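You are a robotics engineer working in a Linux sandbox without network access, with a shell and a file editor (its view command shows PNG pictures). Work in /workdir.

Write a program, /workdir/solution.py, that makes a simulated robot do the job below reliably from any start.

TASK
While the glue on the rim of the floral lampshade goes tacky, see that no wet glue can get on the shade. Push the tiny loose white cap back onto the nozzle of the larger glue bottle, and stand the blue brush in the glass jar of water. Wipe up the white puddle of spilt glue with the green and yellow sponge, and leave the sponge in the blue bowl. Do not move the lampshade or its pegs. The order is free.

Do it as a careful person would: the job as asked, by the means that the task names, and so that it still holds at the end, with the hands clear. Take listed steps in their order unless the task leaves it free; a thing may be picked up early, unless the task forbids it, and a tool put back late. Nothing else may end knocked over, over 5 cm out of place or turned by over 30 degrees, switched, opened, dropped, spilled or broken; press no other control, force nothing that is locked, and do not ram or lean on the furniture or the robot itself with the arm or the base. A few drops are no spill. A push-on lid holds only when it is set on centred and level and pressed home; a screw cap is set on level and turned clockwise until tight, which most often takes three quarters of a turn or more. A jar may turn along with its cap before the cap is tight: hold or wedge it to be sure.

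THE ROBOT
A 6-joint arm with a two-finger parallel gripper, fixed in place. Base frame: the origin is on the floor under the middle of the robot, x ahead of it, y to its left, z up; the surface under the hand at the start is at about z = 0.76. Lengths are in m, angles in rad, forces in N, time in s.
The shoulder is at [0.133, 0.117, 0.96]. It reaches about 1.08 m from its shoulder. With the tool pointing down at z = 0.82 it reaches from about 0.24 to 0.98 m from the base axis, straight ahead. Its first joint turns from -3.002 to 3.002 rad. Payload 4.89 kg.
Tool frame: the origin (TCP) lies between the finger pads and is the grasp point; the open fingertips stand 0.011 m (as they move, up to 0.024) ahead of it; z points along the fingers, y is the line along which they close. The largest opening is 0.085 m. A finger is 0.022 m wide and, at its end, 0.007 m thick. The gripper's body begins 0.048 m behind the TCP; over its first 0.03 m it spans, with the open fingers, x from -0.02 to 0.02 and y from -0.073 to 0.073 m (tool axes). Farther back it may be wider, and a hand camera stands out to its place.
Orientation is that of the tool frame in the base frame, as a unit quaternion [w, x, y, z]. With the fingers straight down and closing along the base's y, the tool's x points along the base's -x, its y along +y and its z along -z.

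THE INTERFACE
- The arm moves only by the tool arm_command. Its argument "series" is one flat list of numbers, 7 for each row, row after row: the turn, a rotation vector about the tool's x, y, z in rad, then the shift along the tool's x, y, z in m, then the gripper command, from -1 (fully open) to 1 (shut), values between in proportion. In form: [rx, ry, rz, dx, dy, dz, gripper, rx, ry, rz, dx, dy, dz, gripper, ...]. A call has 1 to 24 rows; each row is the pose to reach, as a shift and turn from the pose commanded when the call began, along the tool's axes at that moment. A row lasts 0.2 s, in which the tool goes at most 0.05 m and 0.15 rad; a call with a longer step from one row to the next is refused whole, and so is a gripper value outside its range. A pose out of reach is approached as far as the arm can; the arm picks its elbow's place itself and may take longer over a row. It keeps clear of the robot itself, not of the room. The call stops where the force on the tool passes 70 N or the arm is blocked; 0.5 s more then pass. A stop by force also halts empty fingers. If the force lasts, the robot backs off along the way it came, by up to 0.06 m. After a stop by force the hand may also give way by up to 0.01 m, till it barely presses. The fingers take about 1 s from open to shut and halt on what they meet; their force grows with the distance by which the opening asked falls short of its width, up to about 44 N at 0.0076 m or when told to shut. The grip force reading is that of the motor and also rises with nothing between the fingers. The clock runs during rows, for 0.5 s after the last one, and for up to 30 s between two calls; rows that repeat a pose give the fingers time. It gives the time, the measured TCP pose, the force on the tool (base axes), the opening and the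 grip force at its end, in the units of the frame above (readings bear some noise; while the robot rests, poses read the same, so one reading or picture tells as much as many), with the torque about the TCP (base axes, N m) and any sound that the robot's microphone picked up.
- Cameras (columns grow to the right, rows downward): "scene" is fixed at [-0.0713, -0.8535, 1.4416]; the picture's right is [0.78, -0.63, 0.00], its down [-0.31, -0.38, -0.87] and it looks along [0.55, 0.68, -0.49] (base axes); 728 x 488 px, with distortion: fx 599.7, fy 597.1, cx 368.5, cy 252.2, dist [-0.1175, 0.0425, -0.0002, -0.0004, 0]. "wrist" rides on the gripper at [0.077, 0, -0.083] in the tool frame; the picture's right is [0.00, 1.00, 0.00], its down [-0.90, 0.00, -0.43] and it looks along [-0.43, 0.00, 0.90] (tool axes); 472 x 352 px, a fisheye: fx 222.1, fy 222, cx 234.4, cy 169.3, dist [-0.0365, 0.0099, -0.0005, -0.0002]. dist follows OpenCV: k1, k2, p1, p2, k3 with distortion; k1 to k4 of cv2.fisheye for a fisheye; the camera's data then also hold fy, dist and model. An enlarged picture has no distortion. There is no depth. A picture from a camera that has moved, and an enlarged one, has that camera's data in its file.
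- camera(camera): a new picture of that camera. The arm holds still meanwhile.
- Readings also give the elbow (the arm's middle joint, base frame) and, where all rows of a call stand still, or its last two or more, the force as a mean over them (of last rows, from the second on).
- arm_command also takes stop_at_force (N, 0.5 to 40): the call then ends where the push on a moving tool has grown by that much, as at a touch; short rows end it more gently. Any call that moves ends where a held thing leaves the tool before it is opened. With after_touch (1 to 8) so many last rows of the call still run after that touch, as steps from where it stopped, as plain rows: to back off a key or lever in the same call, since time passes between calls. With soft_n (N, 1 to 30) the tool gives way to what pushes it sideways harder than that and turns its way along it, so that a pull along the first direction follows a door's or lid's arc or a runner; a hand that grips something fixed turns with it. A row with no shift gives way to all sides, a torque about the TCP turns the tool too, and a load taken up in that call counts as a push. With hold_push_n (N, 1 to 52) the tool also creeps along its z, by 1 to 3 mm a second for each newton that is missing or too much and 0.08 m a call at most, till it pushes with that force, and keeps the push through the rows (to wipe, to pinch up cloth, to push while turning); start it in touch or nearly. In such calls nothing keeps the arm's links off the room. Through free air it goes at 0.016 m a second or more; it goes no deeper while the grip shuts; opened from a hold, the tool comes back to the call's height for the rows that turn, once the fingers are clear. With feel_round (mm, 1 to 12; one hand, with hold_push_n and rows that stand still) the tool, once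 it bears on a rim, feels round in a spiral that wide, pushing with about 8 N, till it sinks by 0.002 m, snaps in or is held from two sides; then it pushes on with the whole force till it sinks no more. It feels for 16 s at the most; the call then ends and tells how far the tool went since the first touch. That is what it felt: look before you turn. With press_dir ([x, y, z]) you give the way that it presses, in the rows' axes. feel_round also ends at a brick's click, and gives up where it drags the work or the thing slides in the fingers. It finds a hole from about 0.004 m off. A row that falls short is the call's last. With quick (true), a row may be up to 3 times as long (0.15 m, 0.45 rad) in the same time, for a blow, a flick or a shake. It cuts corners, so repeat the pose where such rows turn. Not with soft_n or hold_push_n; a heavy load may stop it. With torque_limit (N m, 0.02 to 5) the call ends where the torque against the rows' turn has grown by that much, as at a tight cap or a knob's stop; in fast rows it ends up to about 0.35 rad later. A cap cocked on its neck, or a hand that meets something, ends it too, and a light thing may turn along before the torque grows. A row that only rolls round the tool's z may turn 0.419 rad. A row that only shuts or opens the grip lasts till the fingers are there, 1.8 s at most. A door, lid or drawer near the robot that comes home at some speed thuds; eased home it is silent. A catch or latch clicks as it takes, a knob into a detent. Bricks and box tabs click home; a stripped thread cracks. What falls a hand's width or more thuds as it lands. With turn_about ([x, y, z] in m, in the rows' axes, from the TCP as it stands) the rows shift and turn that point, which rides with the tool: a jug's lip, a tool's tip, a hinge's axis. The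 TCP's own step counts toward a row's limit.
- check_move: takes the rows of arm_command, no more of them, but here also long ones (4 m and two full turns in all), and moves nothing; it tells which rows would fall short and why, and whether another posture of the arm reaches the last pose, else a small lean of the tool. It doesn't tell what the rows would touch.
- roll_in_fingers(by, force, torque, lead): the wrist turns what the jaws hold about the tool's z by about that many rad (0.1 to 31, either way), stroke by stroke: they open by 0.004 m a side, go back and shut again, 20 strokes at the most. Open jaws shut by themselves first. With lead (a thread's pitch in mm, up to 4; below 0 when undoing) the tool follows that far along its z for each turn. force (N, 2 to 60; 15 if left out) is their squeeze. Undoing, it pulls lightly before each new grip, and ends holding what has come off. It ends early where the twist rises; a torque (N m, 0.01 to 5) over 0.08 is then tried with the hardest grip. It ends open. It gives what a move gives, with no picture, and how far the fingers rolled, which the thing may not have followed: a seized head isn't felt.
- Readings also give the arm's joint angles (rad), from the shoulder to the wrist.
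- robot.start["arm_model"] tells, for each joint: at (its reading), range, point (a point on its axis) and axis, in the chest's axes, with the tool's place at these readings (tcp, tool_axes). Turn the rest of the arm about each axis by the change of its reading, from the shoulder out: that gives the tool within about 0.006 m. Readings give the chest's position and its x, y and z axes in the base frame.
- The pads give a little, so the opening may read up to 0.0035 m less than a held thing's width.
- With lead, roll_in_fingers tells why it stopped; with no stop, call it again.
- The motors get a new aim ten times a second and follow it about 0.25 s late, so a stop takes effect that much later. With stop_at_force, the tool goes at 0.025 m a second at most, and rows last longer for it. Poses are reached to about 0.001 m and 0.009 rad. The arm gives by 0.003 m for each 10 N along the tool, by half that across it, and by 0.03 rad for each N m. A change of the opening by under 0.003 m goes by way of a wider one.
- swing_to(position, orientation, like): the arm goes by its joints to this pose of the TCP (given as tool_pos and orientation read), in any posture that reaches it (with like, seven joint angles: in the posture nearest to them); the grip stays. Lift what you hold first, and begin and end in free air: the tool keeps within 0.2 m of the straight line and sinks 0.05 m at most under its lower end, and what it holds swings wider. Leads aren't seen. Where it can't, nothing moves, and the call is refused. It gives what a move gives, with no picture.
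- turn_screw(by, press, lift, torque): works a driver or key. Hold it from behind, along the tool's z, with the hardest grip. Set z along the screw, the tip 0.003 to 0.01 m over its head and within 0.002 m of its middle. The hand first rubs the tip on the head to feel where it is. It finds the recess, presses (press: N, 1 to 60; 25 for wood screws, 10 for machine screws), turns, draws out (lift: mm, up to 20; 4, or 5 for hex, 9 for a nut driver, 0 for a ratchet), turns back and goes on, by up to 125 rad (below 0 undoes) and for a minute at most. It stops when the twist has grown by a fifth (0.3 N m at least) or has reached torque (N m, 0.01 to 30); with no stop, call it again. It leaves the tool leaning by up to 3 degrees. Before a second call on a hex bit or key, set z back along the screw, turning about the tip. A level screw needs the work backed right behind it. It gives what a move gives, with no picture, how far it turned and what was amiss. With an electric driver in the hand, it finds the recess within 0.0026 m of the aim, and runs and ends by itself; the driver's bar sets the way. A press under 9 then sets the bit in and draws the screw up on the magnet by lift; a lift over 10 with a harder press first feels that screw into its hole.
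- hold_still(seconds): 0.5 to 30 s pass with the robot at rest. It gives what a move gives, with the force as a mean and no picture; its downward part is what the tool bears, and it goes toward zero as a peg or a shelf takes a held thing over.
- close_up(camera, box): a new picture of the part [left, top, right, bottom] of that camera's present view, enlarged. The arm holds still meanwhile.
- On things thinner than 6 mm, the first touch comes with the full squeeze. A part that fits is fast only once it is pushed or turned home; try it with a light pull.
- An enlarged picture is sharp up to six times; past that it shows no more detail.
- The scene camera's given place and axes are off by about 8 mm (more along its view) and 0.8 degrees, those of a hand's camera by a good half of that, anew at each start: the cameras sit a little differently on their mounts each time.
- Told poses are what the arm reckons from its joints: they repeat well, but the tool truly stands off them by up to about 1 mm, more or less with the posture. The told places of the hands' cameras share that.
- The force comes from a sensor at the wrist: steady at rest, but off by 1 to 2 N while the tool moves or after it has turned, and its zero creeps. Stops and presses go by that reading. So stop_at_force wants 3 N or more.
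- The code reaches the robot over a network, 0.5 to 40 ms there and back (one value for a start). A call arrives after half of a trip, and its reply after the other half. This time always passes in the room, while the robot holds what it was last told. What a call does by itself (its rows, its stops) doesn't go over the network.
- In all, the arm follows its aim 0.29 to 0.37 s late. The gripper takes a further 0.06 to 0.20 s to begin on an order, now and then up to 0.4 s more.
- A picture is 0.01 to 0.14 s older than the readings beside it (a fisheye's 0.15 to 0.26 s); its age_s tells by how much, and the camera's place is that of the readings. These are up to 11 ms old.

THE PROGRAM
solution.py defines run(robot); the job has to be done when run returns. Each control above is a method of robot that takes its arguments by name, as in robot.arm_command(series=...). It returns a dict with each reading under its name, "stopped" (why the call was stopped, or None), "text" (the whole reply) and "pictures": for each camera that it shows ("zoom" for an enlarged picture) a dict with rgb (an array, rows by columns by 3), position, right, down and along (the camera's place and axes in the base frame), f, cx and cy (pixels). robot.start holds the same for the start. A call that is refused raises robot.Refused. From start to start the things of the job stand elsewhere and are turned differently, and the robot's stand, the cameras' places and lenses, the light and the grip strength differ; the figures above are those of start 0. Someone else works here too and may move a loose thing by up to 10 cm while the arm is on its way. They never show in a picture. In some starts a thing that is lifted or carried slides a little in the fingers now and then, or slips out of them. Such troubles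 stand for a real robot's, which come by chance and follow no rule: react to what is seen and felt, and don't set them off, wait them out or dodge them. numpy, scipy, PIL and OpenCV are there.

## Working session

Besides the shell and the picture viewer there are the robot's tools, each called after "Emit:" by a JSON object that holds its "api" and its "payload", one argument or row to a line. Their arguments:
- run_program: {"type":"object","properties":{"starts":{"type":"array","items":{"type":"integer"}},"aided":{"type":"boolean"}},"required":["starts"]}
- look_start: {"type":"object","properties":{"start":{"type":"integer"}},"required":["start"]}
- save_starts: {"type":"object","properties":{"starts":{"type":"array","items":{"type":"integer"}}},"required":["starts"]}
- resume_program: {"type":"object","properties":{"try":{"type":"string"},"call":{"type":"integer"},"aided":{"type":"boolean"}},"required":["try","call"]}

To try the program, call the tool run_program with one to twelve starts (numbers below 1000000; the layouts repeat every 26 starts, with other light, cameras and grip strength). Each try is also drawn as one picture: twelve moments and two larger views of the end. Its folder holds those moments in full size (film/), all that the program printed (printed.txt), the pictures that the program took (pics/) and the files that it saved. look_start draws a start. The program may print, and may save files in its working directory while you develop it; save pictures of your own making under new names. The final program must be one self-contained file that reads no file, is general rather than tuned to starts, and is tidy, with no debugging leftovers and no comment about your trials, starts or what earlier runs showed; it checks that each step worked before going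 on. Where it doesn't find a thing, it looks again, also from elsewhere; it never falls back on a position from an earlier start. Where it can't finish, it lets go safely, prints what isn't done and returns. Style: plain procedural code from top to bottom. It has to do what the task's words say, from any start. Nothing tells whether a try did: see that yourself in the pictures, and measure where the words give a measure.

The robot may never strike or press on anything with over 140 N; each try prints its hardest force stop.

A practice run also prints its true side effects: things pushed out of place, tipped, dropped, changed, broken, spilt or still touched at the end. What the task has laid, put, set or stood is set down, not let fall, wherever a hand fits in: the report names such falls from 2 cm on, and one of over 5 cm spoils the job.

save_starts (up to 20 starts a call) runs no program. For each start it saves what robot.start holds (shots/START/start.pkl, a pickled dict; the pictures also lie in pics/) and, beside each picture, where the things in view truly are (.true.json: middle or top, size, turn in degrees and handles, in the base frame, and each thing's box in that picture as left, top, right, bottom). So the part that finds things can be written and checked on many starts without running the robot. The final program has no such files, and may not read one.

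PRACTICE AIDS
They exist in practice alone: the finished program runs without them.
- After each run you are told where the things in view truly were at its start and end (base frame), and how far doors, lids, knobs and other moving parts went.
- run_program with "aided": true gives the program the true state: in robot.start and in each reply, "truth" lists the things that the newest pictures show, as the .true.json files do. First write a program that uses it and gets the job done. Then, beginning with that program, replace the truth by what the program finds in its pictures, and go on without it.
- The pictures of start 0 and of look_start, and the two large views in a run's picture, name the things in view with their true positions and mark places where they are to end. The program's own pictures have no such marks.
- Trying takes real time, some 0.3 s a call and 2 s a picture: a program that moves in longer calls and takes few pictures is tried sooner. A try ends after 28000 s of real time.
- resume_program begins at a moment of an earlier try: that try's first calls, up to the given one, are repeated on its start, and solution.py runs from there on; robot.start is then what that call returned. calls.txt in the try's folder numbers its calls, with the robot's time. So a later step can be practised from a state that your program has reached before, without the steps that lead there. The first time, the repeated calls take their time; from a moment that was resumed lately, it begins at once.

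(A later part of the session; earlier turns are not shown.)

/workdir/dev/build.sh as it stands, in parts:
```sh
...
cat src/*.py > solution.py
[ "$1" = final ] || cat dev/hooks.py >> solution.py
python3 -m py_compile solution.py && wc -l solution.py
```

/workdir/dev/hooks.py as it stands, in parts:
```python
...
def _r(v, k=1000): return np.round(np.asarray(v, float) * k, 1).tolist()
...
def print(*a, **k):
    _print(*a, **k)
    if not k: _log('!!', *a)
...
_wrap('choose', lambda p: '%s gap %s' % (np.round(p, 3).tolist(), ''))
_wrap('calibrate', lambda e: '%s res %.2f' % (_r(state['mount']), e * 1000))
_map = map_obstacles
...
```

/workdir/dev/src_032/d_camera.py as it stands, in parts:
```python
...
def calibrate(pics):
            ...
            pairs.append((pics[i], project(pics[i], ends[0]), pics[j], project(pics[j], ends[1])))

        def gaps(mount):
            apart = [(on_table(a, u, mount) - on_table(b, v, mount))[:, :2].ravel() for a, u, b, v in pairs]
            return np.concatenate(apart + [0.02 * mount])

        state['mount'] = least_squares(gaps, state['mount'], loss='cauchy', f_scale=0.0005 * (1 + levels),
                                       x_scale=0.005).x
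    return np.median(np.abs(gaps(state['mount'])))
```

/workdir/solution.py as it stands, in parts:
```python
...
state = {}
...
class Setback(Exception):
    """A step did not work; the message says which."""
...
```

Emit:
{"api": "run_program", "payload": {
  "starts": [304],
  "aided": true
}}

```text
start 304: the program ran to its end; ended at 299 s after 230 calls; force stops 0; side effects: none; picture: runs/044_start304/film.png
truly, at the start (base frame, m): glue nozzle middle [0.724, -0.328, 0.919], turned 81.0 degrees; glue brush middle [0.393, -0.358, 0.764], turned 68.0 degrees; brush jar middle [0.56, -0.27, 0.805], turned -90.0 degrees; sponge middle [0.57, -0.48, 0.776]; water bowl middle [0.393, -0.626, 0.783], turned -20.0 degrees; tucking tool middle [0.636, -0.381, 0.765], turned -65.0 degrees; large glue bottle middle [0.724, -0.328, 0.834], turned 81.0 degrees; nozzle cap middle [0.7, -0.45, 0.774], turned -90.0 degrees; clothes peg middle [0.757, -0.639, 0.91], turned 17.0 degrees; peg lever middle [0.762, -0.644, 0.907], turned to 7.3 degrees (shut 0.0, open 15.0); double-sided tape roll middle [0.65, -0.18, 0.766], turned -90.0 degrees; clothes peg middle [0.753, -0.628, 0.846], turned 19.0 degrees; peg lever middle [0.758, -0.634, 0.847], turned to 7.3 degrees (shut 0.0, open 15.0); business card middle [0.805, -0.446, 0.76], turned -77.0 degrees
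truly, at the end (base frame, m): glue nozzle middle [0.724, -0.328, 0.919], turned 81.0 degrees; glue brush middle [0.566, -0.251, 0.846], turned -105.0 degrees; brush jar middle [0.56, -0.27, 0.805], turned -90.0 degrees; sponge middle [0.394, -0.626, 0.79]; water bowl middle [0.393, -0.626, 0.783], turned -20.0 degrees; nozzle cap middle [0.724, -0.328, 0.934], turned -90.0 degrees; large glue bottle middle [0.724, -0.328, 0.834], turned 81.0 degrees; tucking tool middle [0.636, -0.381, 0.765], turned -65.0 degrees; double-sided tape roll middle [0.65, -0.18, 0.766], turned -90.0 degrees; clothes peg middle [0.757, -0.639, 0.91], turned 17.0 degrees; kit box lid middle [0.922, -0.389, 0.914], turned to 0.0 degrees (shut 0.0, open 170.0)
truly, parts that move: peg lever turns from 0 (shut) to 15 (open) degrees: 7.3 at the start, 7.3 to 7.3 on the way, 7.3 at the end; peg lever turns from 0 (shut) to 15 (open) degrees: 7.3 at the start, 7.3 to 7.3 on the way, 7.3 at the end; peg lever turns from 0 (shut) to 15 (open) degrees: 7.3 at the start, -0 to 7.3 on the way, 7.3 at the end; kit box lid turns from 0 (shut) to 170 (open) degrees: 0 at the start, 0 to 0 on the way, 0 at the end; peg lever turns from 0 (shut) to 15 (open) degrees: 7.3 at the start, 7.3 to 7.3 on the way, 7.3 at the end; peg lever turns from 0 (shut) to 15 (open) degrees: 7.3 at the start, 7.3 to 7.3 on the way, 7.3 at the end; peg lever turns from 0 (shut) to 15 (open) degrees: -0 at the start, -0 to -0 on the way, -0 at the end; peg lever turns from 0 (shut) to 15 (open) degrees: -0 at the start, -0 to -0 on the way, -0 at the end
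All done.
```

```bash
cd /workdir && python3 - <<'EOF'
import json
import numpy as np
L=[json.loads(l) for l in open('runs/044_start304/levers.txt')]
from collections import defaultdict
c=defaultdict(list)
for n,name,pose,ts in L:
    for t in ts:
        c[(tuple(t['pivot']),tuple(t['centre']),t['now'])].append(n)
for k,v in c.items(): print(k,len(v),v[0],v[-1])
prev=None
for n,name,pose,ts in L:
    cur=[(t['pivot'][:2],t['now']) for t in ts]
    if cur!=prev: print(n,name,np.round(np.array(pose,float),2).tolist(),[(f"{p[0]:.2f},{p[1]:.2f}",a) for p,a in cur])
    prev=cur
EOF
```

```text
((0.755, -0.642, 0.909), (0.762, -0.644, 0.907), 7.3) 131 1 229
((0.751, -0.633, 0.847), (0.758, -0.634, 0.847), 7.3) 130 32 216
((0.809, -0.791, 0.936), (0.814, -0.785, 0.934), 7.3) 9 32 121
((0.921, -0.607, 0.939), (0.916, -0.612, 0.935), 7.3) 35 32 154
((0.622, -0.779, 0.765), (0.626, -0.773, 0.765), -0.0) 48 32 195
((0.694, -0.722, 0.765), (0.698, -0.728, 0.765), -0.0) 57 34 143
((0.688, -0.816, 0.774), (0.696, -0.816, 0.774), -0.0) 4 128 131
((0.681, -0.808, 0.765), (0.688, -0.811, 0.765), -0.0) 2 142 143
((0.907, -0.579, 0.766), (0.901, -0.581, 0.77), -0.0) 14 155 168
1 arm_command [0.49, -0.4, 1.07, 0.0, 0.0] [('0.76,-0.64', 7.3)]
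2 arm_command [0.49, -0.4, 1.16, 0.0, 0.0] []
32 arm_command [0.36, -0.68, 1.16, 0.0, 0.0] [('0.76,-0.64', 7.3), ('0.75,-0.63', 7.3), ('0.81,-0.79', 7.3), ('0.92,-0.61', 7.3), ('0.62,-0.78', -0.0)]
34 camera [0.55, -0.6, 1.16, 0.0, 0.0] [('0.76,-0.64', 7.3), ('0.75,-0.63', 7.3), ('0.92,-0.61', 7.3), ('0.62,-0.78', -0.0), ('0.69,-0.72', -0.0)]
35 arm_command [0.55, -0.6, 1.16, 0.0, 0.0] [('0.76,-0.64', 7.3), ('0.75,-0.63', 7.3), ('0.92,-0.61', 7.3)]
40 camera [0.61, -0.54, 1.16, -0.4, -0.5] [('0.76,-0.64', 7.3), ('0.75,-0.63', 7.3), ('0.92,-0.61', 7.3), ('0.81,-0.79', 7.3)]
44 arm_command [0.63, -0.5, 1.16, -0.4, -0.5] [('0.76,-0.64', 7.3), ('0.92,-0.61', 7.3), ('0.75,-0.63', 7.3)]
47 arm_command [0.68, -0.38, 1.16, 0.0, -0.5] [('0.76,-0.64', 7.3), ('0.92,-0.61', 7.3)]
50 arm_command [0.68, -0.34, 1.16, 0.0, -0.5] []
68 arm_command [0.66, -0.14, 1.16, 0.7, -0.8] [('0.76,-0.64', 7.3), ('0.92,-0.61', 7.3), ('0.75,-0.63', 7.3)]
74 arm_command [0.68, -0.41, 1.16, -0.4, 0.0] [('0.76,-0.64', 7.3), ('0.75,-0.63', 7.3)]
77 arm_command [0.58, -0.37, 1.16, 1.2, 0.0] [('0.76,-0.64', 7.3)]
83 arm_command [0.48, -0.45, 1.16, -1.9, 0.0] [('0.76,-0.64', 7.3), ('0.75,-0.63', 7.3)]
88 arm_command [0.52, -0.47, 1.16, -1.9, 0.0] [('0.75,-0.63', 7.3), ('0.76,-0.64', 7.3), ('0.69,-0.72', -0.0)]
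101 arm_command [0.57, -0.48, 0.85, -1.57, 0.0] [('0.75,-0.63', 7.3), ('0.69,-0.72', -0.0), ('0.76,-0.64', 7.3), ('0.62,-0.78', -0.0)]
102 arm_command [0.6, -0.6, 0.84, -1.05, 0.0] [('0.75,-0.63', 7.3), ('0.69,-0.72', -0.0), ('0.62,-0.78', -0.0), ('0.76,-0.64', 7.3)]
103 arm_command [0.6, -0.6, 0.82, -1.05, 0.0] [('0.69,-0.72', -0.0), ('0.75,-0.63', 7.3), ('0.62,-0.78', -0.0), ('0.76,-0.64', 7.3)]
107 arm_command [0.6, -0.6, 0.79, -1.05, 0.0] [('0.75,-0.63', 7.3), ('0.69,-0.72', -0.0), ('0.62,-0.78', -0.0), ('0.76,-0.64', 7.3)]
108 arm_command [0.61, -0.57, 0.79, -1.05, 0.0] [('0.69,-0.72', -0.0), ('0.62,-0.78', -0.0), ('0.75,-0.63', 7.3), ('0.76,-0.64', 7.3)]
109 arm_command [0.6, -0.63, 0.79, -1.05, 0.0] [('0.62,-0.78', -0.0), ('0.69,-0.72', -0.0), ('0.75,-0.63', 7.3), ('0.76,-0.64', 7.3)]
110 arm_command [0.56, -0.6, 0.79, -1.05, 0.0] [('0.75,-0.63', 7.3), ('0.69,-0.72', -0.0), ('0.76,-0.64', 7.3), ('0.62,-0.78', -0.0)]
111 arm_command [0.63, -0.6, 0.79, -1.05, 0.0] [('0.69,-0.72', -0.0), ('0.62,-0.78', -0.0), ('0.75,-0.63', 7.3), ('0.76,-0.64', 7.3)]
112 arm_command [0.59, -0.62, 0.79, -1.05, 0.0] [('0.75,-0.63', 7.3), ('0.69,-0.72', -0.0), ('0.62,-0.78', -0.0), ('0.76,-0.64', 7.3)]
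113 arm_command [0.6, -0.58, 0.79, -1.05, 0.0] [('0.69,-0.72', -0.0), ('0.75,-0.63', 7.3), ('0.62,-0.78', -0.0), ('0.76,-0.64', 7.3)]
115 arm_command [0.6, -0.61, 0.79, -1.05, 0.0] [('0.75,-0.63', 7.3), ('0.76,-0.64', 7.3), ('0.69,-0.72', -0.0), ('0.62,-0.78', -0.0)]
117 arm_command [0.6, -0.61, 0.85, -1.05, 0.0] [('0.76,-0.64', 7.3), ('0.75,-0.63', 7.3), ('0.69,-0.72', -0.0), ('0.62,-0.78', -0.0)]
119 camera [0.6, -0.62, 0.98, -1.05, -0.35] [('0.76,-0.64', 7.3), ('0.75,-0.63', 7.3), ('0.69,-0.72', -0.0), ('0.62,-0.78', -0.0), ('0.81,-0.79', 7.3)]
122 arm_command [0.6, -0.62, 0.98, -1.05, -0.35] [('0.62,-0.78', -0.0), ('0.69,-0.72', -0.0), ('0.75,-0.63', 7.3), ('0.76,-0.64', 7.3)]
124 camera [0.39, -0.63, 0.87, -1.05, 0.0] [('0.62,-0.78', -0.0), ('0.69,-0.72', -0.0), ('0.75,-0.63', 7.3)]
128 arm_command [0.39, -0.63, 0.87, -1.05, 0.0] [('0.62,-0.78', -0.0), ('0.69,-0.72', -0.0), ('0.69,-0.82', -0.0), ('0.75,-0.63', 7.3)]
132 camera [0.39, -0.63, 0.81, -1.04, -0.0] [('0.62,-0.78', -0.0), ('0.69,-0.72', -0.0), ('0.75,-0.63', 7.3)]
134 arm_command [0.39, -0.63, 0.81, -1.04, -0.0] [('0.62,-0.78', -0.0), ('0.69,-0.72', -0.0), ('0.75,-0.63', 7.3), ('0.76,-0.64', 7.3)]
136 arm_command [0.39, -0.63, 0.9, -1.05, 0.0] [('0.62,-0.78', -0.0), ('0.69,-0.72', -0.0), ('0.76,-0.64', 7.3), ('0.75,-0.63', 7.3)]
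142 camera [0.39, -0.63, 0.95, 0.79, -0.35] [('0.62,-0.78', -0.0), ('0.69,-0.72', -0.0), ('0.76,-0.64', 7.3), ('0.75,-0.63', 7.3), ('0.68,-0.81', -0.0)]
144 arm_command [0.39, -0.63, 0.95, 0.79, -0.35] [('0.76,-0.64', 7.3), ('0.92,-0.61', 7.3)]
155 arm_command [0.71, -0.32, 1.08, -1.05, -0.35] [('0.75,-0.63', 7.3), ('0.76,-0.64', 7.3), ('0.91,-0.58', -0.0)]
169 arm_command [0.7, -0.45, 0.85, -1.05, 0.0] [('0.76,-0.64', 7.3), ('0.75,-0.63', 7.3)]
184 arm_command [0.73, -0.33, 0.95, -1.05, 0.01] [('0.76,-0.64', 7.3)]
187 arm_command [0.72, -0.33, 1.0, -1.05, 0.0] [('0.75,-0.63', 7.3)]
194 arm_command [0.38, -0.4, 0.8, -1.95, 0.7] [('0.62,-0.78', -0.0)]
196 arm_command [0.38, -0.4, 0.78, -1.95, 0.7] []
200 arm_command [0.38, -0.4, 0.79, -1.95, 0.7] [('0.75,-0.63', 7.3)]
202 arm_command [0.38, -0.4, 0.85, -1.95, 0.7] []
210 arm_command [0.57, -0.25, 1.01, -1.83, -0.87] [('0.75,-0.63', 7.3)]
217 arm_command [0.57, -0.25, 0.9, -1.83, -0.87] []
227 arm_command [0.53, -0.27, 1.07, 0.0, -0.35] [('0.76,-0.64', 7.3)]
230 arm_command [0.57, -0.3, 1.07, 1.83, -0.35] []
```

```bash
cd /workdir && grep -h "< calibrate" runs/*/log.txt | sed 's/.*res //' | awk '{print $1}' | sort -n | sed -n '1p;$p'
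python3 - <<'EOF'
import re
p='src/d_camera.py'; s=open(p).read()
old="    return np.median(np.abs(gaps(state['mount'])))\n"
assert old in s
s=s.replace(old,"    if np.median(np.abs(gaps(state['mount']))) > 0.003:\n        raise Setback('the pictures of the table top do not agree')\n")
open(p,'w').write(s)
for p in ('src/h_spot.py','src/j_look.py'):
    s=open(p).read(); open(p,'w').write(s.rstrip('\n')+'\n\n\n')
p='dev/hooks.py'; s=open(p).read()
s=s.replace("lambda e: '%s res %.2f' % (_r(state['mount']), e * 1000)","lambda e: '%s' % (_r(state['mount']),)")
open(p,'w').write(s)
EOF
dev/build.sh final
python3 - <<'EOF'
import ast,re
s=open('/workdir/solution.py').read()
t=ast.parse(s)
names=[n.name for n in t.body if isinstance(n,(ast.FunctionDef,ast.ClassDef))]+[x.id for n in t.body if isinstance(n,ast.Assign) for x in n.targets]
names+=[a.asname or a.name for n in t.body if isinstance(n,(ast.Import,ast.ImportFrom)) for a in n.names]
used=[n.id for n in ast.walk(t) if isinstance(n,ast.Name) and isinstance(n.ctx,ast.Load)]
print('unused:',[n for n in names if n not in used])
for f in ast.walk(t):
    if isinstance(f,ast.FunctionDef):
        st={n.id for n in ast.walk(f) if isinstance(n,ast.Name) and isinstance(n.ctx,ast.Store)}|{a.arg for a in f.args.args}
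        ld={n.id for n in ast.walk(f) if isinstance(n,ast.Name) and isinstance(n.ctx,ast.Load)}
        if st-ld-{'_'}: print(f.name,st-ld)
print('longest line',max(map(len,s.splitlines())), 'over 125:',sum(len(l)>125 for l in s.splitlines()))
print(re.findall(r'open\(|pickle|truth|print\(.*',s))
print([m.start() for m in re.finditer(r'[^\n]\n\n?# -----',s)], '\n\n\n\n' in s)
EOF
```

```text
0.37
0.55
1355 solution.py
unused: ['run']
longest line 128 over 125: 6
['print(name):', 'print(name) for name in things if name != but]', 'print(name)).query(points[:, :2])[0] > gap', "print(f'Setback: {setback}')", "print('Not done: ' + ', '.join(jobs.values()) if jobs else 'All done.')"]
[] False
```

Emit:
{"api": "run_program", "payload": {
  "starts": [400,401,402,403,404,405]
}}

```text
start 400: the program ran to its end; ended at 314 s after 231 calls; force stops 0; side effects: none; picture: runs/045_start400/film.png
truly, at the start (base frame, m): glue nozzle middle [0.699, -0.55, 0.919], turned 90.0 degrees; glue brush middle [0.357, -0.174, 0.764], turned 176.0 degrees; brush jar middle [0.546, -0.283, 0.805], turned -101.0 degrees; sponge middle [0.57, -0.53, 0.776]; water bowl middle [0.344, -0.764, 0.783], turned 41.0 degrees; double-sided tape roll middle [0.65, -0.23, 0.766], turned -90.0 degrees; lining panel middle [0.635, -0.05, 0.76], turned -86.0 degrees; tucking tool middle [0.636, -0.432, 0.765], turned -65.0 degrees
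truly, at the end (base frame, m): glue nozzle middle [0.699, -0.55, 0.919], turned 90.0 degrees; glue brush middle [0.545, -0.283, 0.858], turned 1.0 degrees; brush jar middle [0.546, -0.283, 0.805], turned -101.0 degrees; sponge middle [0.344, -0.766, 0.79]; water bowl middle [0.344, -0.764, 0.783], turned 41.0 degrees; nozzle cap middle [0.699, -0.55, 0.934], turned -90.0 degrees; tucking tool middle [0.636, -0.432, 0.765], turned -65.0 degrees; double-sided tape roll middle [0.65, -0.23, 0.766], turned -90.0 degrees; large glue bottle middle [0.699, -0.55, 0.834], turned 90.0 degrees
truly, parts that move: peg lever turns from 0 (shut) to 15 (open) degrees: 7.3 at the start, 7.3 to 7.3 on the way, 7.3 at the end; peg lever turns from 0 (shut) to 15 (open) degrees: 7.3 at the start, 7.3 to 7.3 on the way, 7.3 at the end; peg lever turns from 0 (shut) to 15 (open) degrees: 7.3 at the start, 7.3 to 7.3 on the way, 7.3 at the end; kit box lid turns from 0 (shut) to 170 (open) degrees: 0 at the start, 0 to 0 on the way, 0 at the end; peg lever turns from 0 (shut) to 15 (open) degrees: 7.3 at the start, 7.3 to 7.3 on the way, 7.3 at the end; lamp switch turns from -11 (shut) to 11 (open) degrees: -11 at the start, -11 to -11 on the way, -11 at the end; peg lever turns from 0 (shut) to 15 (open) degrees: -0 at the start, -0 to -0 on the way, -0 at the end; peg lever turns from 0 (shut) to 15 (open) degrees: -0 at the start, -0 to -0 on the way, -0 at the end
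All done.

start 401: the program ran to its end; ended at 317 s after 231 calls; force stops 0; side effects: none; picture: runs/045_start401/film.png
truly, at the start (base frame, m): glue nozzle middle [0.674, -0.331, 0.919], turned 95.0 degrees; glue brush middle [0.288, -0.423, 0.764], turned -96.0 degrees; brush jar middle [0.56, -0.32, 0.805], turned -90.0 degrees; sponge middle [0.538, -0.551, 0.776]; water bowl middle [0.441, -0.771, 0.783], turned 135.0 degrees; large glue bottle middle [0.674, -0.331, 0.834], turned 95.0 degrees; double-sided tape roll middle [0.65, -0.23, 0.766], turned -90.0 degrees; tucking tool middle [0.636, -0.432, 0.765], turned -65.0 degrees; lining panel middle [0.635, -0.05, 0.76], turned -86.0 degrees; nozzle cap middle [0.7, -0.5, 0.774], turned -90.0 degrees
truly, at the end (base frame, m): glue nozzle middle [0.674, -0.331, 0.919], turned 95.0 degrees; glue brush middle [0.559, -0.32, 0.858], turned 91.0 degrees; brush jar middle [0.56, -0.32, 0.805], turned -90.0 degrees; sponge middle [0.441, -0.772, 0.79]; water bowl middle [0.441, -0.771, 0.783], turned 135.0 degrees; nozzle cap middle [0.674, -0.331, 0.934], turned -90.0 degrees; large glue bottle middle [0.674, -0.331, 0.834], turned 95.0 degrees; tucking tool middle [0.636, -0.432, 0.765], turned -65.0 degrees; double-sided tape roll middle [0.65, -0.23, 0.766], turned -90.0 degrees
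truly, parts that move: peg lever turns from 0 (shut) to 15 (open) degrees: 7.3 at the start, 7.3 to 7.3 on the way, 7.3 at the end; peg lever turns from 0 (shut) to 15 (open) degrees: 7.3 at the start, 7.3 to 7.3 on the way, 7.3 at the end; peg lever turns from 0 (shut) to 15 (open) degrees: 7.3 at the start, 7.3 to 7.3 on the way, 7.3 at the end; kit box lid turns from 0 (shut) to 170 (open) degrees: 0 at the start, 0 to 0 on the way, 0 at the end; peg lever turns from 0 (shut) to 15 (open) degrees: 7.3 at the start, 7.3 to 7.3 on the way, 7.3 at the end; lamp switch turns from -11 (shut) to 11 (open) degrees: -11 at the start, -11 to -11 on the way, -11 at the end; peg lever turns from 0 (shut) to 15 (open) degrees: -0 at the start, -0 to -0 on the way, -0 at the end; peg lever turns from 0 (shut) to 15 (open) degrees: -0 at the start, -0 to -0 on the way, -0 at the end
All done.

start 402: the program ran to its end; ended at 318 s after 234 calls; force stops 0; side effects: none; picture: runs/045_start402/film.png
truly, at the start (base frame, m): glue nozzle middle [0.759, -0.31, 0.919], turned -130.0 degrees; glue brush middle [0.309, -0.513, 0.764], turned 76.0 degrees; brush jar middle [0.535, -0.344, 0.805], turned 172.0 degrees; sponge middle [0.712, -0.558, 0.776]; water bowl middle [0.392, -0.746, 0.783], turned -17.0 degrees; double-sided tape roll middle [0.65, -0.18, 0.766], turned -90.0 degrees; lining panel middle [0.635, 0.0, 0.76], turned -86.0 degrees; large glue bottle middle [0.759, -0.31, 0.834], turned -130.0 degrees; tucking tool middle [0.636, -0.382, 0.765], turned -65.0 degrees
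truly, at the end (base frame, m): glue nozzle middle [0.76, -0.31, 0.919], turned -129.0 degrees; glue brush middle [0.542, -0.321, 0.855], turned -105.0 degrees; brush jar middle [0.535, -0.344, 0.805], turned 172.0 degrees; sponge middle [0.393, -0.747, 0.79]; water bowl middle [0.392, -0.746, 0.783], turned -17.0 degrees; nozzle cap middle [0.76, -0.31, 0.934], turned 30.0 degrees; large glue bottle middle [0.76, -0.31, 0.834], turned -129.0 degrees; tucking tool middle [0.636, -0.382, 0.765], turned -65.0 degrees; double-sided tape roll middle [0.65, -0.18, 0.766], turned -90.0 degrees; clothes peg middle [0.757, -0.639, 0.91], turned 17.0 degrees; kit box lid middle [0.922, -0.389, 0.914], turned to 0.0 degrees (shut 0.0, open 170.0)
truly, parts that move: kit box lid turns from 0 (shut) to 170 (open) degrees: 0 at the start, 0 to 0 on the way, 0 at the end; peg lever turns from 0 (shut) to 15 (open) degrees: 7.3 at the start, 7.3 to 7.3 on the way, 7.3 at the end; peg lever turns from 0 (shut) to 15 (open) degrees: 7.3 at the start, 7.3 to 7.3 on the way, 7.3 at the end; peg lever turns from 0 (shut) to 15 (open) degrees: 7.3 at the start, 7.3 to 7.3 on the way, 7.3 at the end; peg lever turns from 0 (shut) to 15 (open) degrees: -0 at the start, -0 to -0 on the way, -0 at the end; peg lever turns from 0 (shut) to 15 (open) degrees: 7.3 at the start, 7.3 to 7.3 on the way, 7.3 at the end; lamp switch turns from -11 (shut) to 11 (open) degrees: -11 at the start, -11 to -11 on the way, -11 at the end; peg lever turns from 0 (shut) to 15 (open) degrees: -0 at the start, -0 to -0 on the way, -0 at the end
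All done.

start 403: the program ran to its end; ended at 314 s after 231 calls; force stops 0; side effects: none; picture: runs/045_start403/film.png
truly, at the start (base frame, m): glue nozzle middle [0.753, -0.235, 0.919], turned -33.0 degrees; glue brush middle [0.427, -0.11, 0.764], turned -161.0 degrees; brush jar middle [0.56, -0.27, 0.805], turned -90.0 degrees; sponge middle [0.57, -0.48, 0.776]; water bowl middle [0.461, -0.751, 0.783], turned 144.0 degrees
truly, at the end (base frame, m): glue nozzle middle [0.753, -0.235, 0.919], turned -33.0 degrees; glue brush middle [0.58, -0.266, 0.846], turned -164.0 degrees; brush jar middle [0.56, -0.27, 0.805], turned -90.0 degrees; sponge middle [0.461, -0.752, 0.79]; water bowl middle [0.461, -0.751, 0.783], turned 144.0 degrees; nozzle cap middle [0.753, -0.235, 0.934], turned -105.0 degrees; large glue bottle middle [0.753, -0.235, 0.834], turned -33.0 degrees; tucking tool middle [0.636, -0.381, 0.765], turned -65.0 degrees; double-sided tape roll middle [0.65, -0.18, 0.766], turned -90.0 degrees; clothes peg middle [0.757, -0.639, 0.91], turned 17.0 degrees
truly, parts that move: kit box lid turns from 0 (shut) to 170 (open) degrees: 0 at the start, 0 to 0 on the way, 0 at the end; peg lever turns from 0 (shut) to 15 (open) degrees: 7.3 at the start, 7.3 to 7.3 on the way, 7.3 at the end; peg lever turns from 0 (shut) to 15 (open) degrees: 7.3 at the start, 7.3 to 7.3 on the way, 7.3 at the end; peg lever turns from 0 (shut) to 15 (open) degrees: 7.3 at the start, 7.3 to 7.3 on the way, 7.3 at the end; peg lever turns from 0 (shut) to 15 (open) degrees: 7.3 at the start, 7.3 to 7.3 on the way, 7.3 at the end; peg lever turns from 0 (shut) to 15 (open) degrees: -0 at the start, -0 to -0 on the way, -0 at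 the end; lamp switch turns from -11 (shut) to 11 (open) degrees: -11 at the start, -11 to -11 on the way, -11 at the end; peg lever turns from 0 (shut) to 15 (open) degrees: 7.3 at the start, 7.3 to 7.3 on the way, 7.3 at the end
All done.

start 404: the program ran to its end; ended at 388 s after 293 calls; force stops 0; side effects: none; picture: runs/045_start404/film.png
truly, at the start (base frame, m): glue nozzle middle [0.745, -0.338, 0.919], turned 18.0 degrees; glue brush middle [0.349, -0.361, 0.764], turned -49.0 degrees; brush jar middle [0.56, -0.27, 0.805], turned -90.0 degrees; sponge middle [0.558, -0.496, 0.776]; water bowl middle [0.352, -0.64, 0.783], turned 10.0 degrees
truly, at the end (base frame, m): glue nozzle middle [0.744, -0.337, 0.919], turned 18.0 degrees; glue brush middle [0.562, -0.269, 0.858], turned -150.0 degrees; brush jar middle [0.56, -0.27, 0.805], turned -90.0 degrees; sponge middle [0.352, -0.641, 0.79]; water bowl middle [0.352, -0.64, 0.783], turned 10.0 degrees; nozzle cap middle [0.744, -0.337, 0.934], turned -72.0 degrees; large glue bottle middle [0.744, -0.337, 0.834], turned 18.0 degrees; tucking tool middle [0.636, -0.381, 0.765], turned -65.0 degrees; double-sided tape roll middle [0.65, -0.18, 0.766], turned -90.0 degrees; clothes peg middle [0.757, -0.639, 0.91], turned 17.0 degrees; kit box lid middle [0.922, -0.389, 0.914], turned to 0.0 degrees (shut 0.0, open 170.0)
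truly, parts that move: kit box lid turns from 0 (shut) to 170 (open) degrees: 0 at the start, 0 to 0 on the way, 0 at the end; peg lever turns from 0 (shut) to 15 (open) degrees: 7.3 at the start, 7.3 to 7.3 on the way, 7.3 at the end; peg lever turns from 0 (shut) to 15 (open) degrees: 7.3 at the start, 7.3 to 7.3 on the way, 7.3 at the end; peg lever turns from 0 (shut) to 15 (open) degrees: 7.3 at the start, 7.3 to 7.3 on the way, 7.3 at the end; peg lever turns from 0 (shut) to 15 (open) degrees: 7.3 at the start, 7.3 to 7.3 on the way, 7.3 at the end; peg lever turns from 0 (shut) to 15 (open) degrees: -0 at the start, -0 to -0 on the way, -0 at the end; lamp switch turns from -11 (shut) to 11 (open) degrees: -11 at the start, -11 to -11 on the way, -11 at the end; peg lever turns from 0 (shut) to 15 (open) degrees: 7.3 at the start, 7.3 to 7.3 on the way, 7.3 at the end
Setback: the brush is not where it was
All done.

start 405: the program ran to its end; ended at 322 s after 232 calls; force stops 0; side effects: none; picture: runs/045_start405/film.png
truly, at the start (base frame, m): glue nozzle middle [0.771, -0.423, 0.919], turned 42.0 degrees; glue brush middle [0.382, -0.216, 0.764], turned -160.0 degrees; brush jar middle [0.56, -0.32, 0.805], turned -90.0 degrees; sponge middle [0.57, -0.53, 0.776]; water bowl middle [0.367, -0.562, 0.783], turned 53.0 degrees; light bulb middle [0.865, 0.05, 1.087], turned -90.0 degrees; shade ring middle [0.865, 0.05, 1.03], turned -90.0 degrees; lining panel middle [0.635, -0.05, 0.76], turned -86.0 degrees; double-sided tape roll middle [0.65, -0.23, 0.766], turned -90.0 degrees
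truly, at the end (base frame, m): glue nozzle middle [0.771, -0.424, 0.919], turned 42.0 degrees; glue brush middle [0.536, -0.326, 0.854], turned 15.0 degrees; brush jar middle [0.56, -0.32, 0.805], turned -90.0 degrees; sponge middle [0.367, -0.564, 0.79]; water bowl middle [0.367, -0.562, 0.783], turned 53.0 degrees; nozzle cap middle [0.771, -0.424, 0.934], turned -105.0 degrees; large glue bottle middle [0.771, -0.424, 0.834], turned 42.0 degrees; tucking tool middle [0.636, -0.432, 0.765], turned -65.0 degrees; double-sided tape roll middle [0.65, -0.23, 0.766], turned -90.0 degrees
truly, parts that move: peg lever turns from 0 (shut) to 15 (open) degrees: 7.3 at the start, 7.3 to 7.3 on the way, 7.3 at the end; peg lever turns from 0 (shut) to 15 (open) degrees: 7.3 at the start, 7.3 to 7.3 on the way, 7.3 at the end; peg lever turns from 0 (shut) to 15 (open) degrees: 7.3 at the start, 7.3 to 7.3 on the way, 7.3 at the end; peg lever turns from 0 (shut) to 15 (open) degrees: 7.3 at the start, 7.3 to 7.3 on the way, 7.3 at the end; kit box lid turns from 0 (shut) to 170 (open) degrees: 0 at the start, 0 to 0 on the way, 0 at the end; peg lever turns from 0 (shut) to 15 (open) degrees: 7.3 at the start, 7.3 to 7.3 on the way, 7.3 at the end; lamp switch turns from -11 (shut) to 11 (open) degrees: -11 at the start, -11 to -11 on the way, -11 at the end; peg lever turns from 0 (shut) to 15 (open) degrees: -0 at the start, -0 to -0 on the way, -0 at the end
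All done.
```

```bash
cd /workdir && ls runs/045_start400/film | head -20; ls runs/045_start400/pics | wc -l; cat > dev/ends.py <<'EOF'
import sys, glob, os
from PIL import Image, ImageDraw
dirs = sys.argv[1:]
W, H = 364, 244
sheet = Image.new('RGB', (W * 4, H * ((len(dirs) + 1) // 2)))
for i, d in enumerate(dirs):
    fr = sorted(glob.glob(d + '/film/*'))
    fr = [f for f in fr if os.path.basename(f)[:2].isdigit()]
    for k, f in enumerate((fr[0], fr[-1])):
        im = Image.open(f).convert('RGB')
        w, h = im.size
        im = im.crop((int(w * .2), int(h * .3), int(w * .9), h)).resize((W, H), Image.LANCZOS)
        ImageDraw.Draw(im).text((4, 4), os.path.basename(d) + (' first', ' last')[k], fill='yellow')
        sheet.paste(im, (W * (2 * (i % 2) + k), H * (i // 2)))
sheet.save('/tmp/ends.png')
EOF
python3 dev/ends.py runs/045_start40?
```

```text
00_0s.png
01_16s.png
02_34s.png
03_51s.png
04_67s.png
05_118s.png
06_135s.png
07_168s.png
08_201s.png
09_235s.png
10_276s.png
11_314s.png
118
```

View /tmp/ends.png

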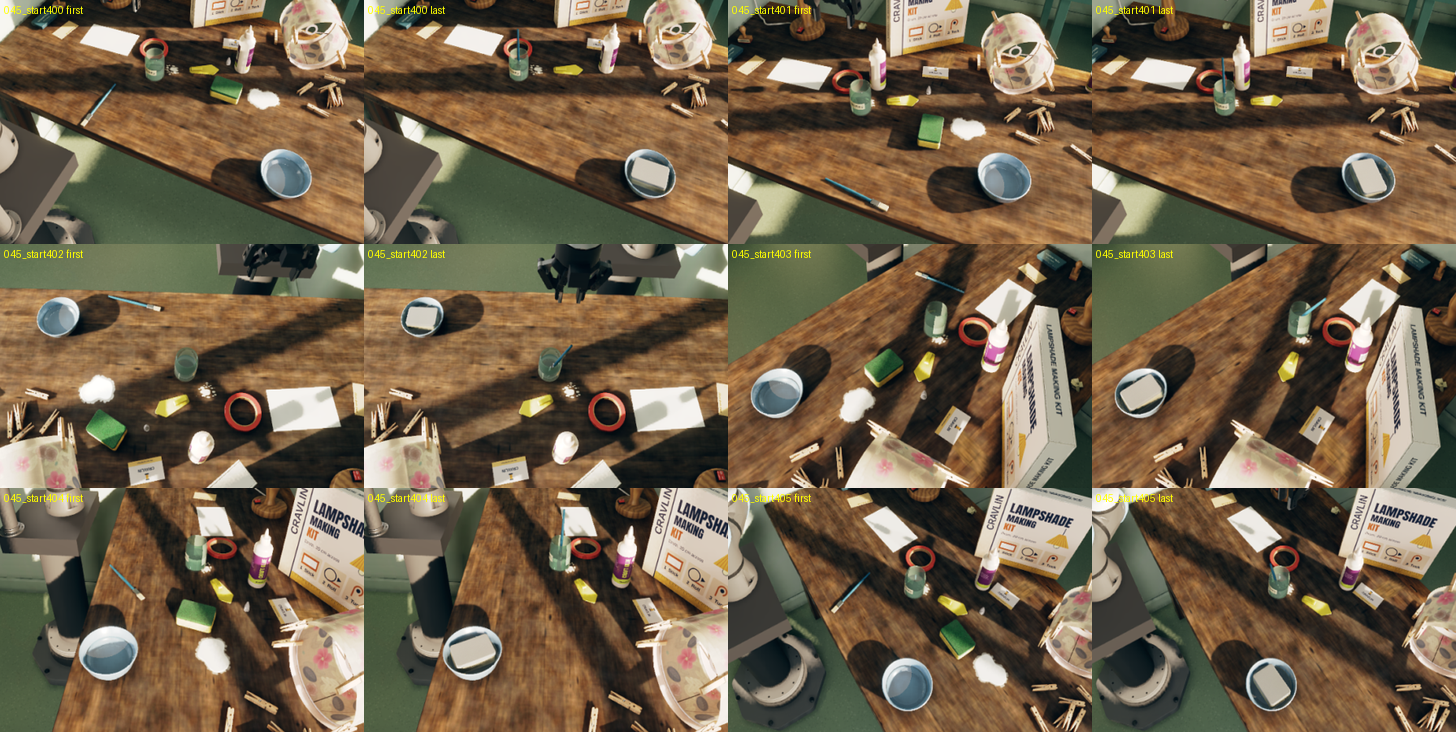

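View /workdir/runs/045_start404/film.png

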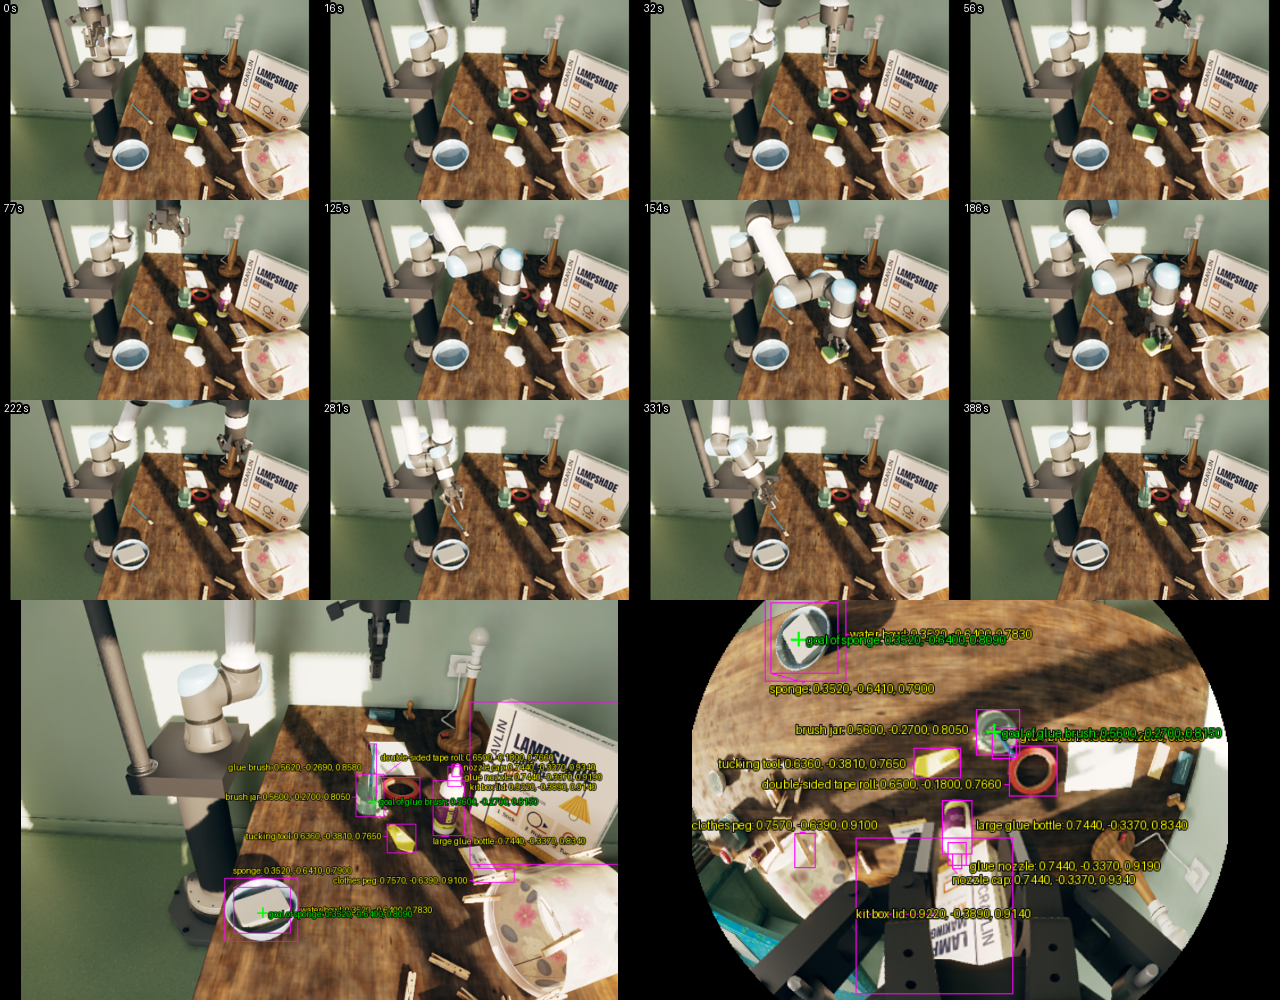

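```bash
cd /workdir && d=runs/045_start404; awk '$2>268 && $2<345' $d/calls.txt | grep -v check_move | awk '{printf "%s:%s:%s ", $1,$2,substr($4,1,4)}'; echo; ls $d/pics | grep -v json | tail -32 | tr '\n' ' '
```

```text
190:270.3:arm_ 191:271.4:hold 192:271.4:came 193:271.4:clos 196:274.9:arm_ 197:275.9:arm_ 198:278.9:arm_ 199:279.9:hold 200:280.8:arm_ 201:281.8:hold 202:281.8:came 203:283.6:hold 204:285.0:arm_ 208:287.6:arm_ 209:288.6:hold 210:288.6:came 211:288.7:clos 213:291.0:arm_ 214:292.0:hold 215:292.0:came 216:292.1:clos 218:295.9:arm_ 219:296.9:hold 220:296.9:came 221:296.9:clos 223:299.4:arm_ 224:300.4:hold 225:300.4:came 227:304.2:arm_ 228:305.3:hold 229:305.3:came 231:309.1:arm_ 232:310.1:hold 233:310.1:came 235:314.5:arm_ 236:315.6:hold 237:315.6:came 238:315.6:clos 240:319.4:arm_ 241:320.4:hold 242:320.5:came 243:320.5:clos 245:330.6:arm_ 246:332.6:arm_ 247:333.6:hold 248:333.7:came 249:333.7:clos 251:337.1:arm_ 252:338.1:arm_ 253:341.0:arm_ 254:342.1:hold 255:342.9:arm_ 256:343.9:hold 257:343.9:came 
183_wrist.png 184_zoom.png 191_wrist.png 198_wrist.png 199_zoom.png 220_wrist.png 221_zoom.png 231_wrist.png 239_wrist.png 240_zoom.png 244_wrist.png 245_zoom.png 250_wrist.png 251_zoom.png 255_wrist.png 259_wrist.png 263_wrist.png 268_wrist.png 269_zoom.png 273_wrist.png 274_zoom.png 280_wrist.png 281_zoom.png 289_wrist.png 296_wrist.png 297_zoom.png 301_wrist.png 305_wrist.png 311_wrist.png 318_wrist.png 322_wrist.png 326_wrist.png 
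```

```bash
cd /workdir && python3 - <<'EOF'
from PIL import Image, ImageDraw
d='runs/045_start404/pics/'
fs=['198_wrist','220_wrist','231_wrist','239_wrist','273_wrist','280_wrist']
s=Image.new('RGB',(472*3,352*2))
for i,f in enumerate(fs):
    im=Image.open(d+f+'.png').convert('RGB').resize((472,352)); ImageDraw.Draw(im).text((4,4),f,fill='yellow'); s.paste(im,(472*(i%3),352*(i//3)))
s.save('/tmp/a.png')
EOF
```

```text
(no output)
```

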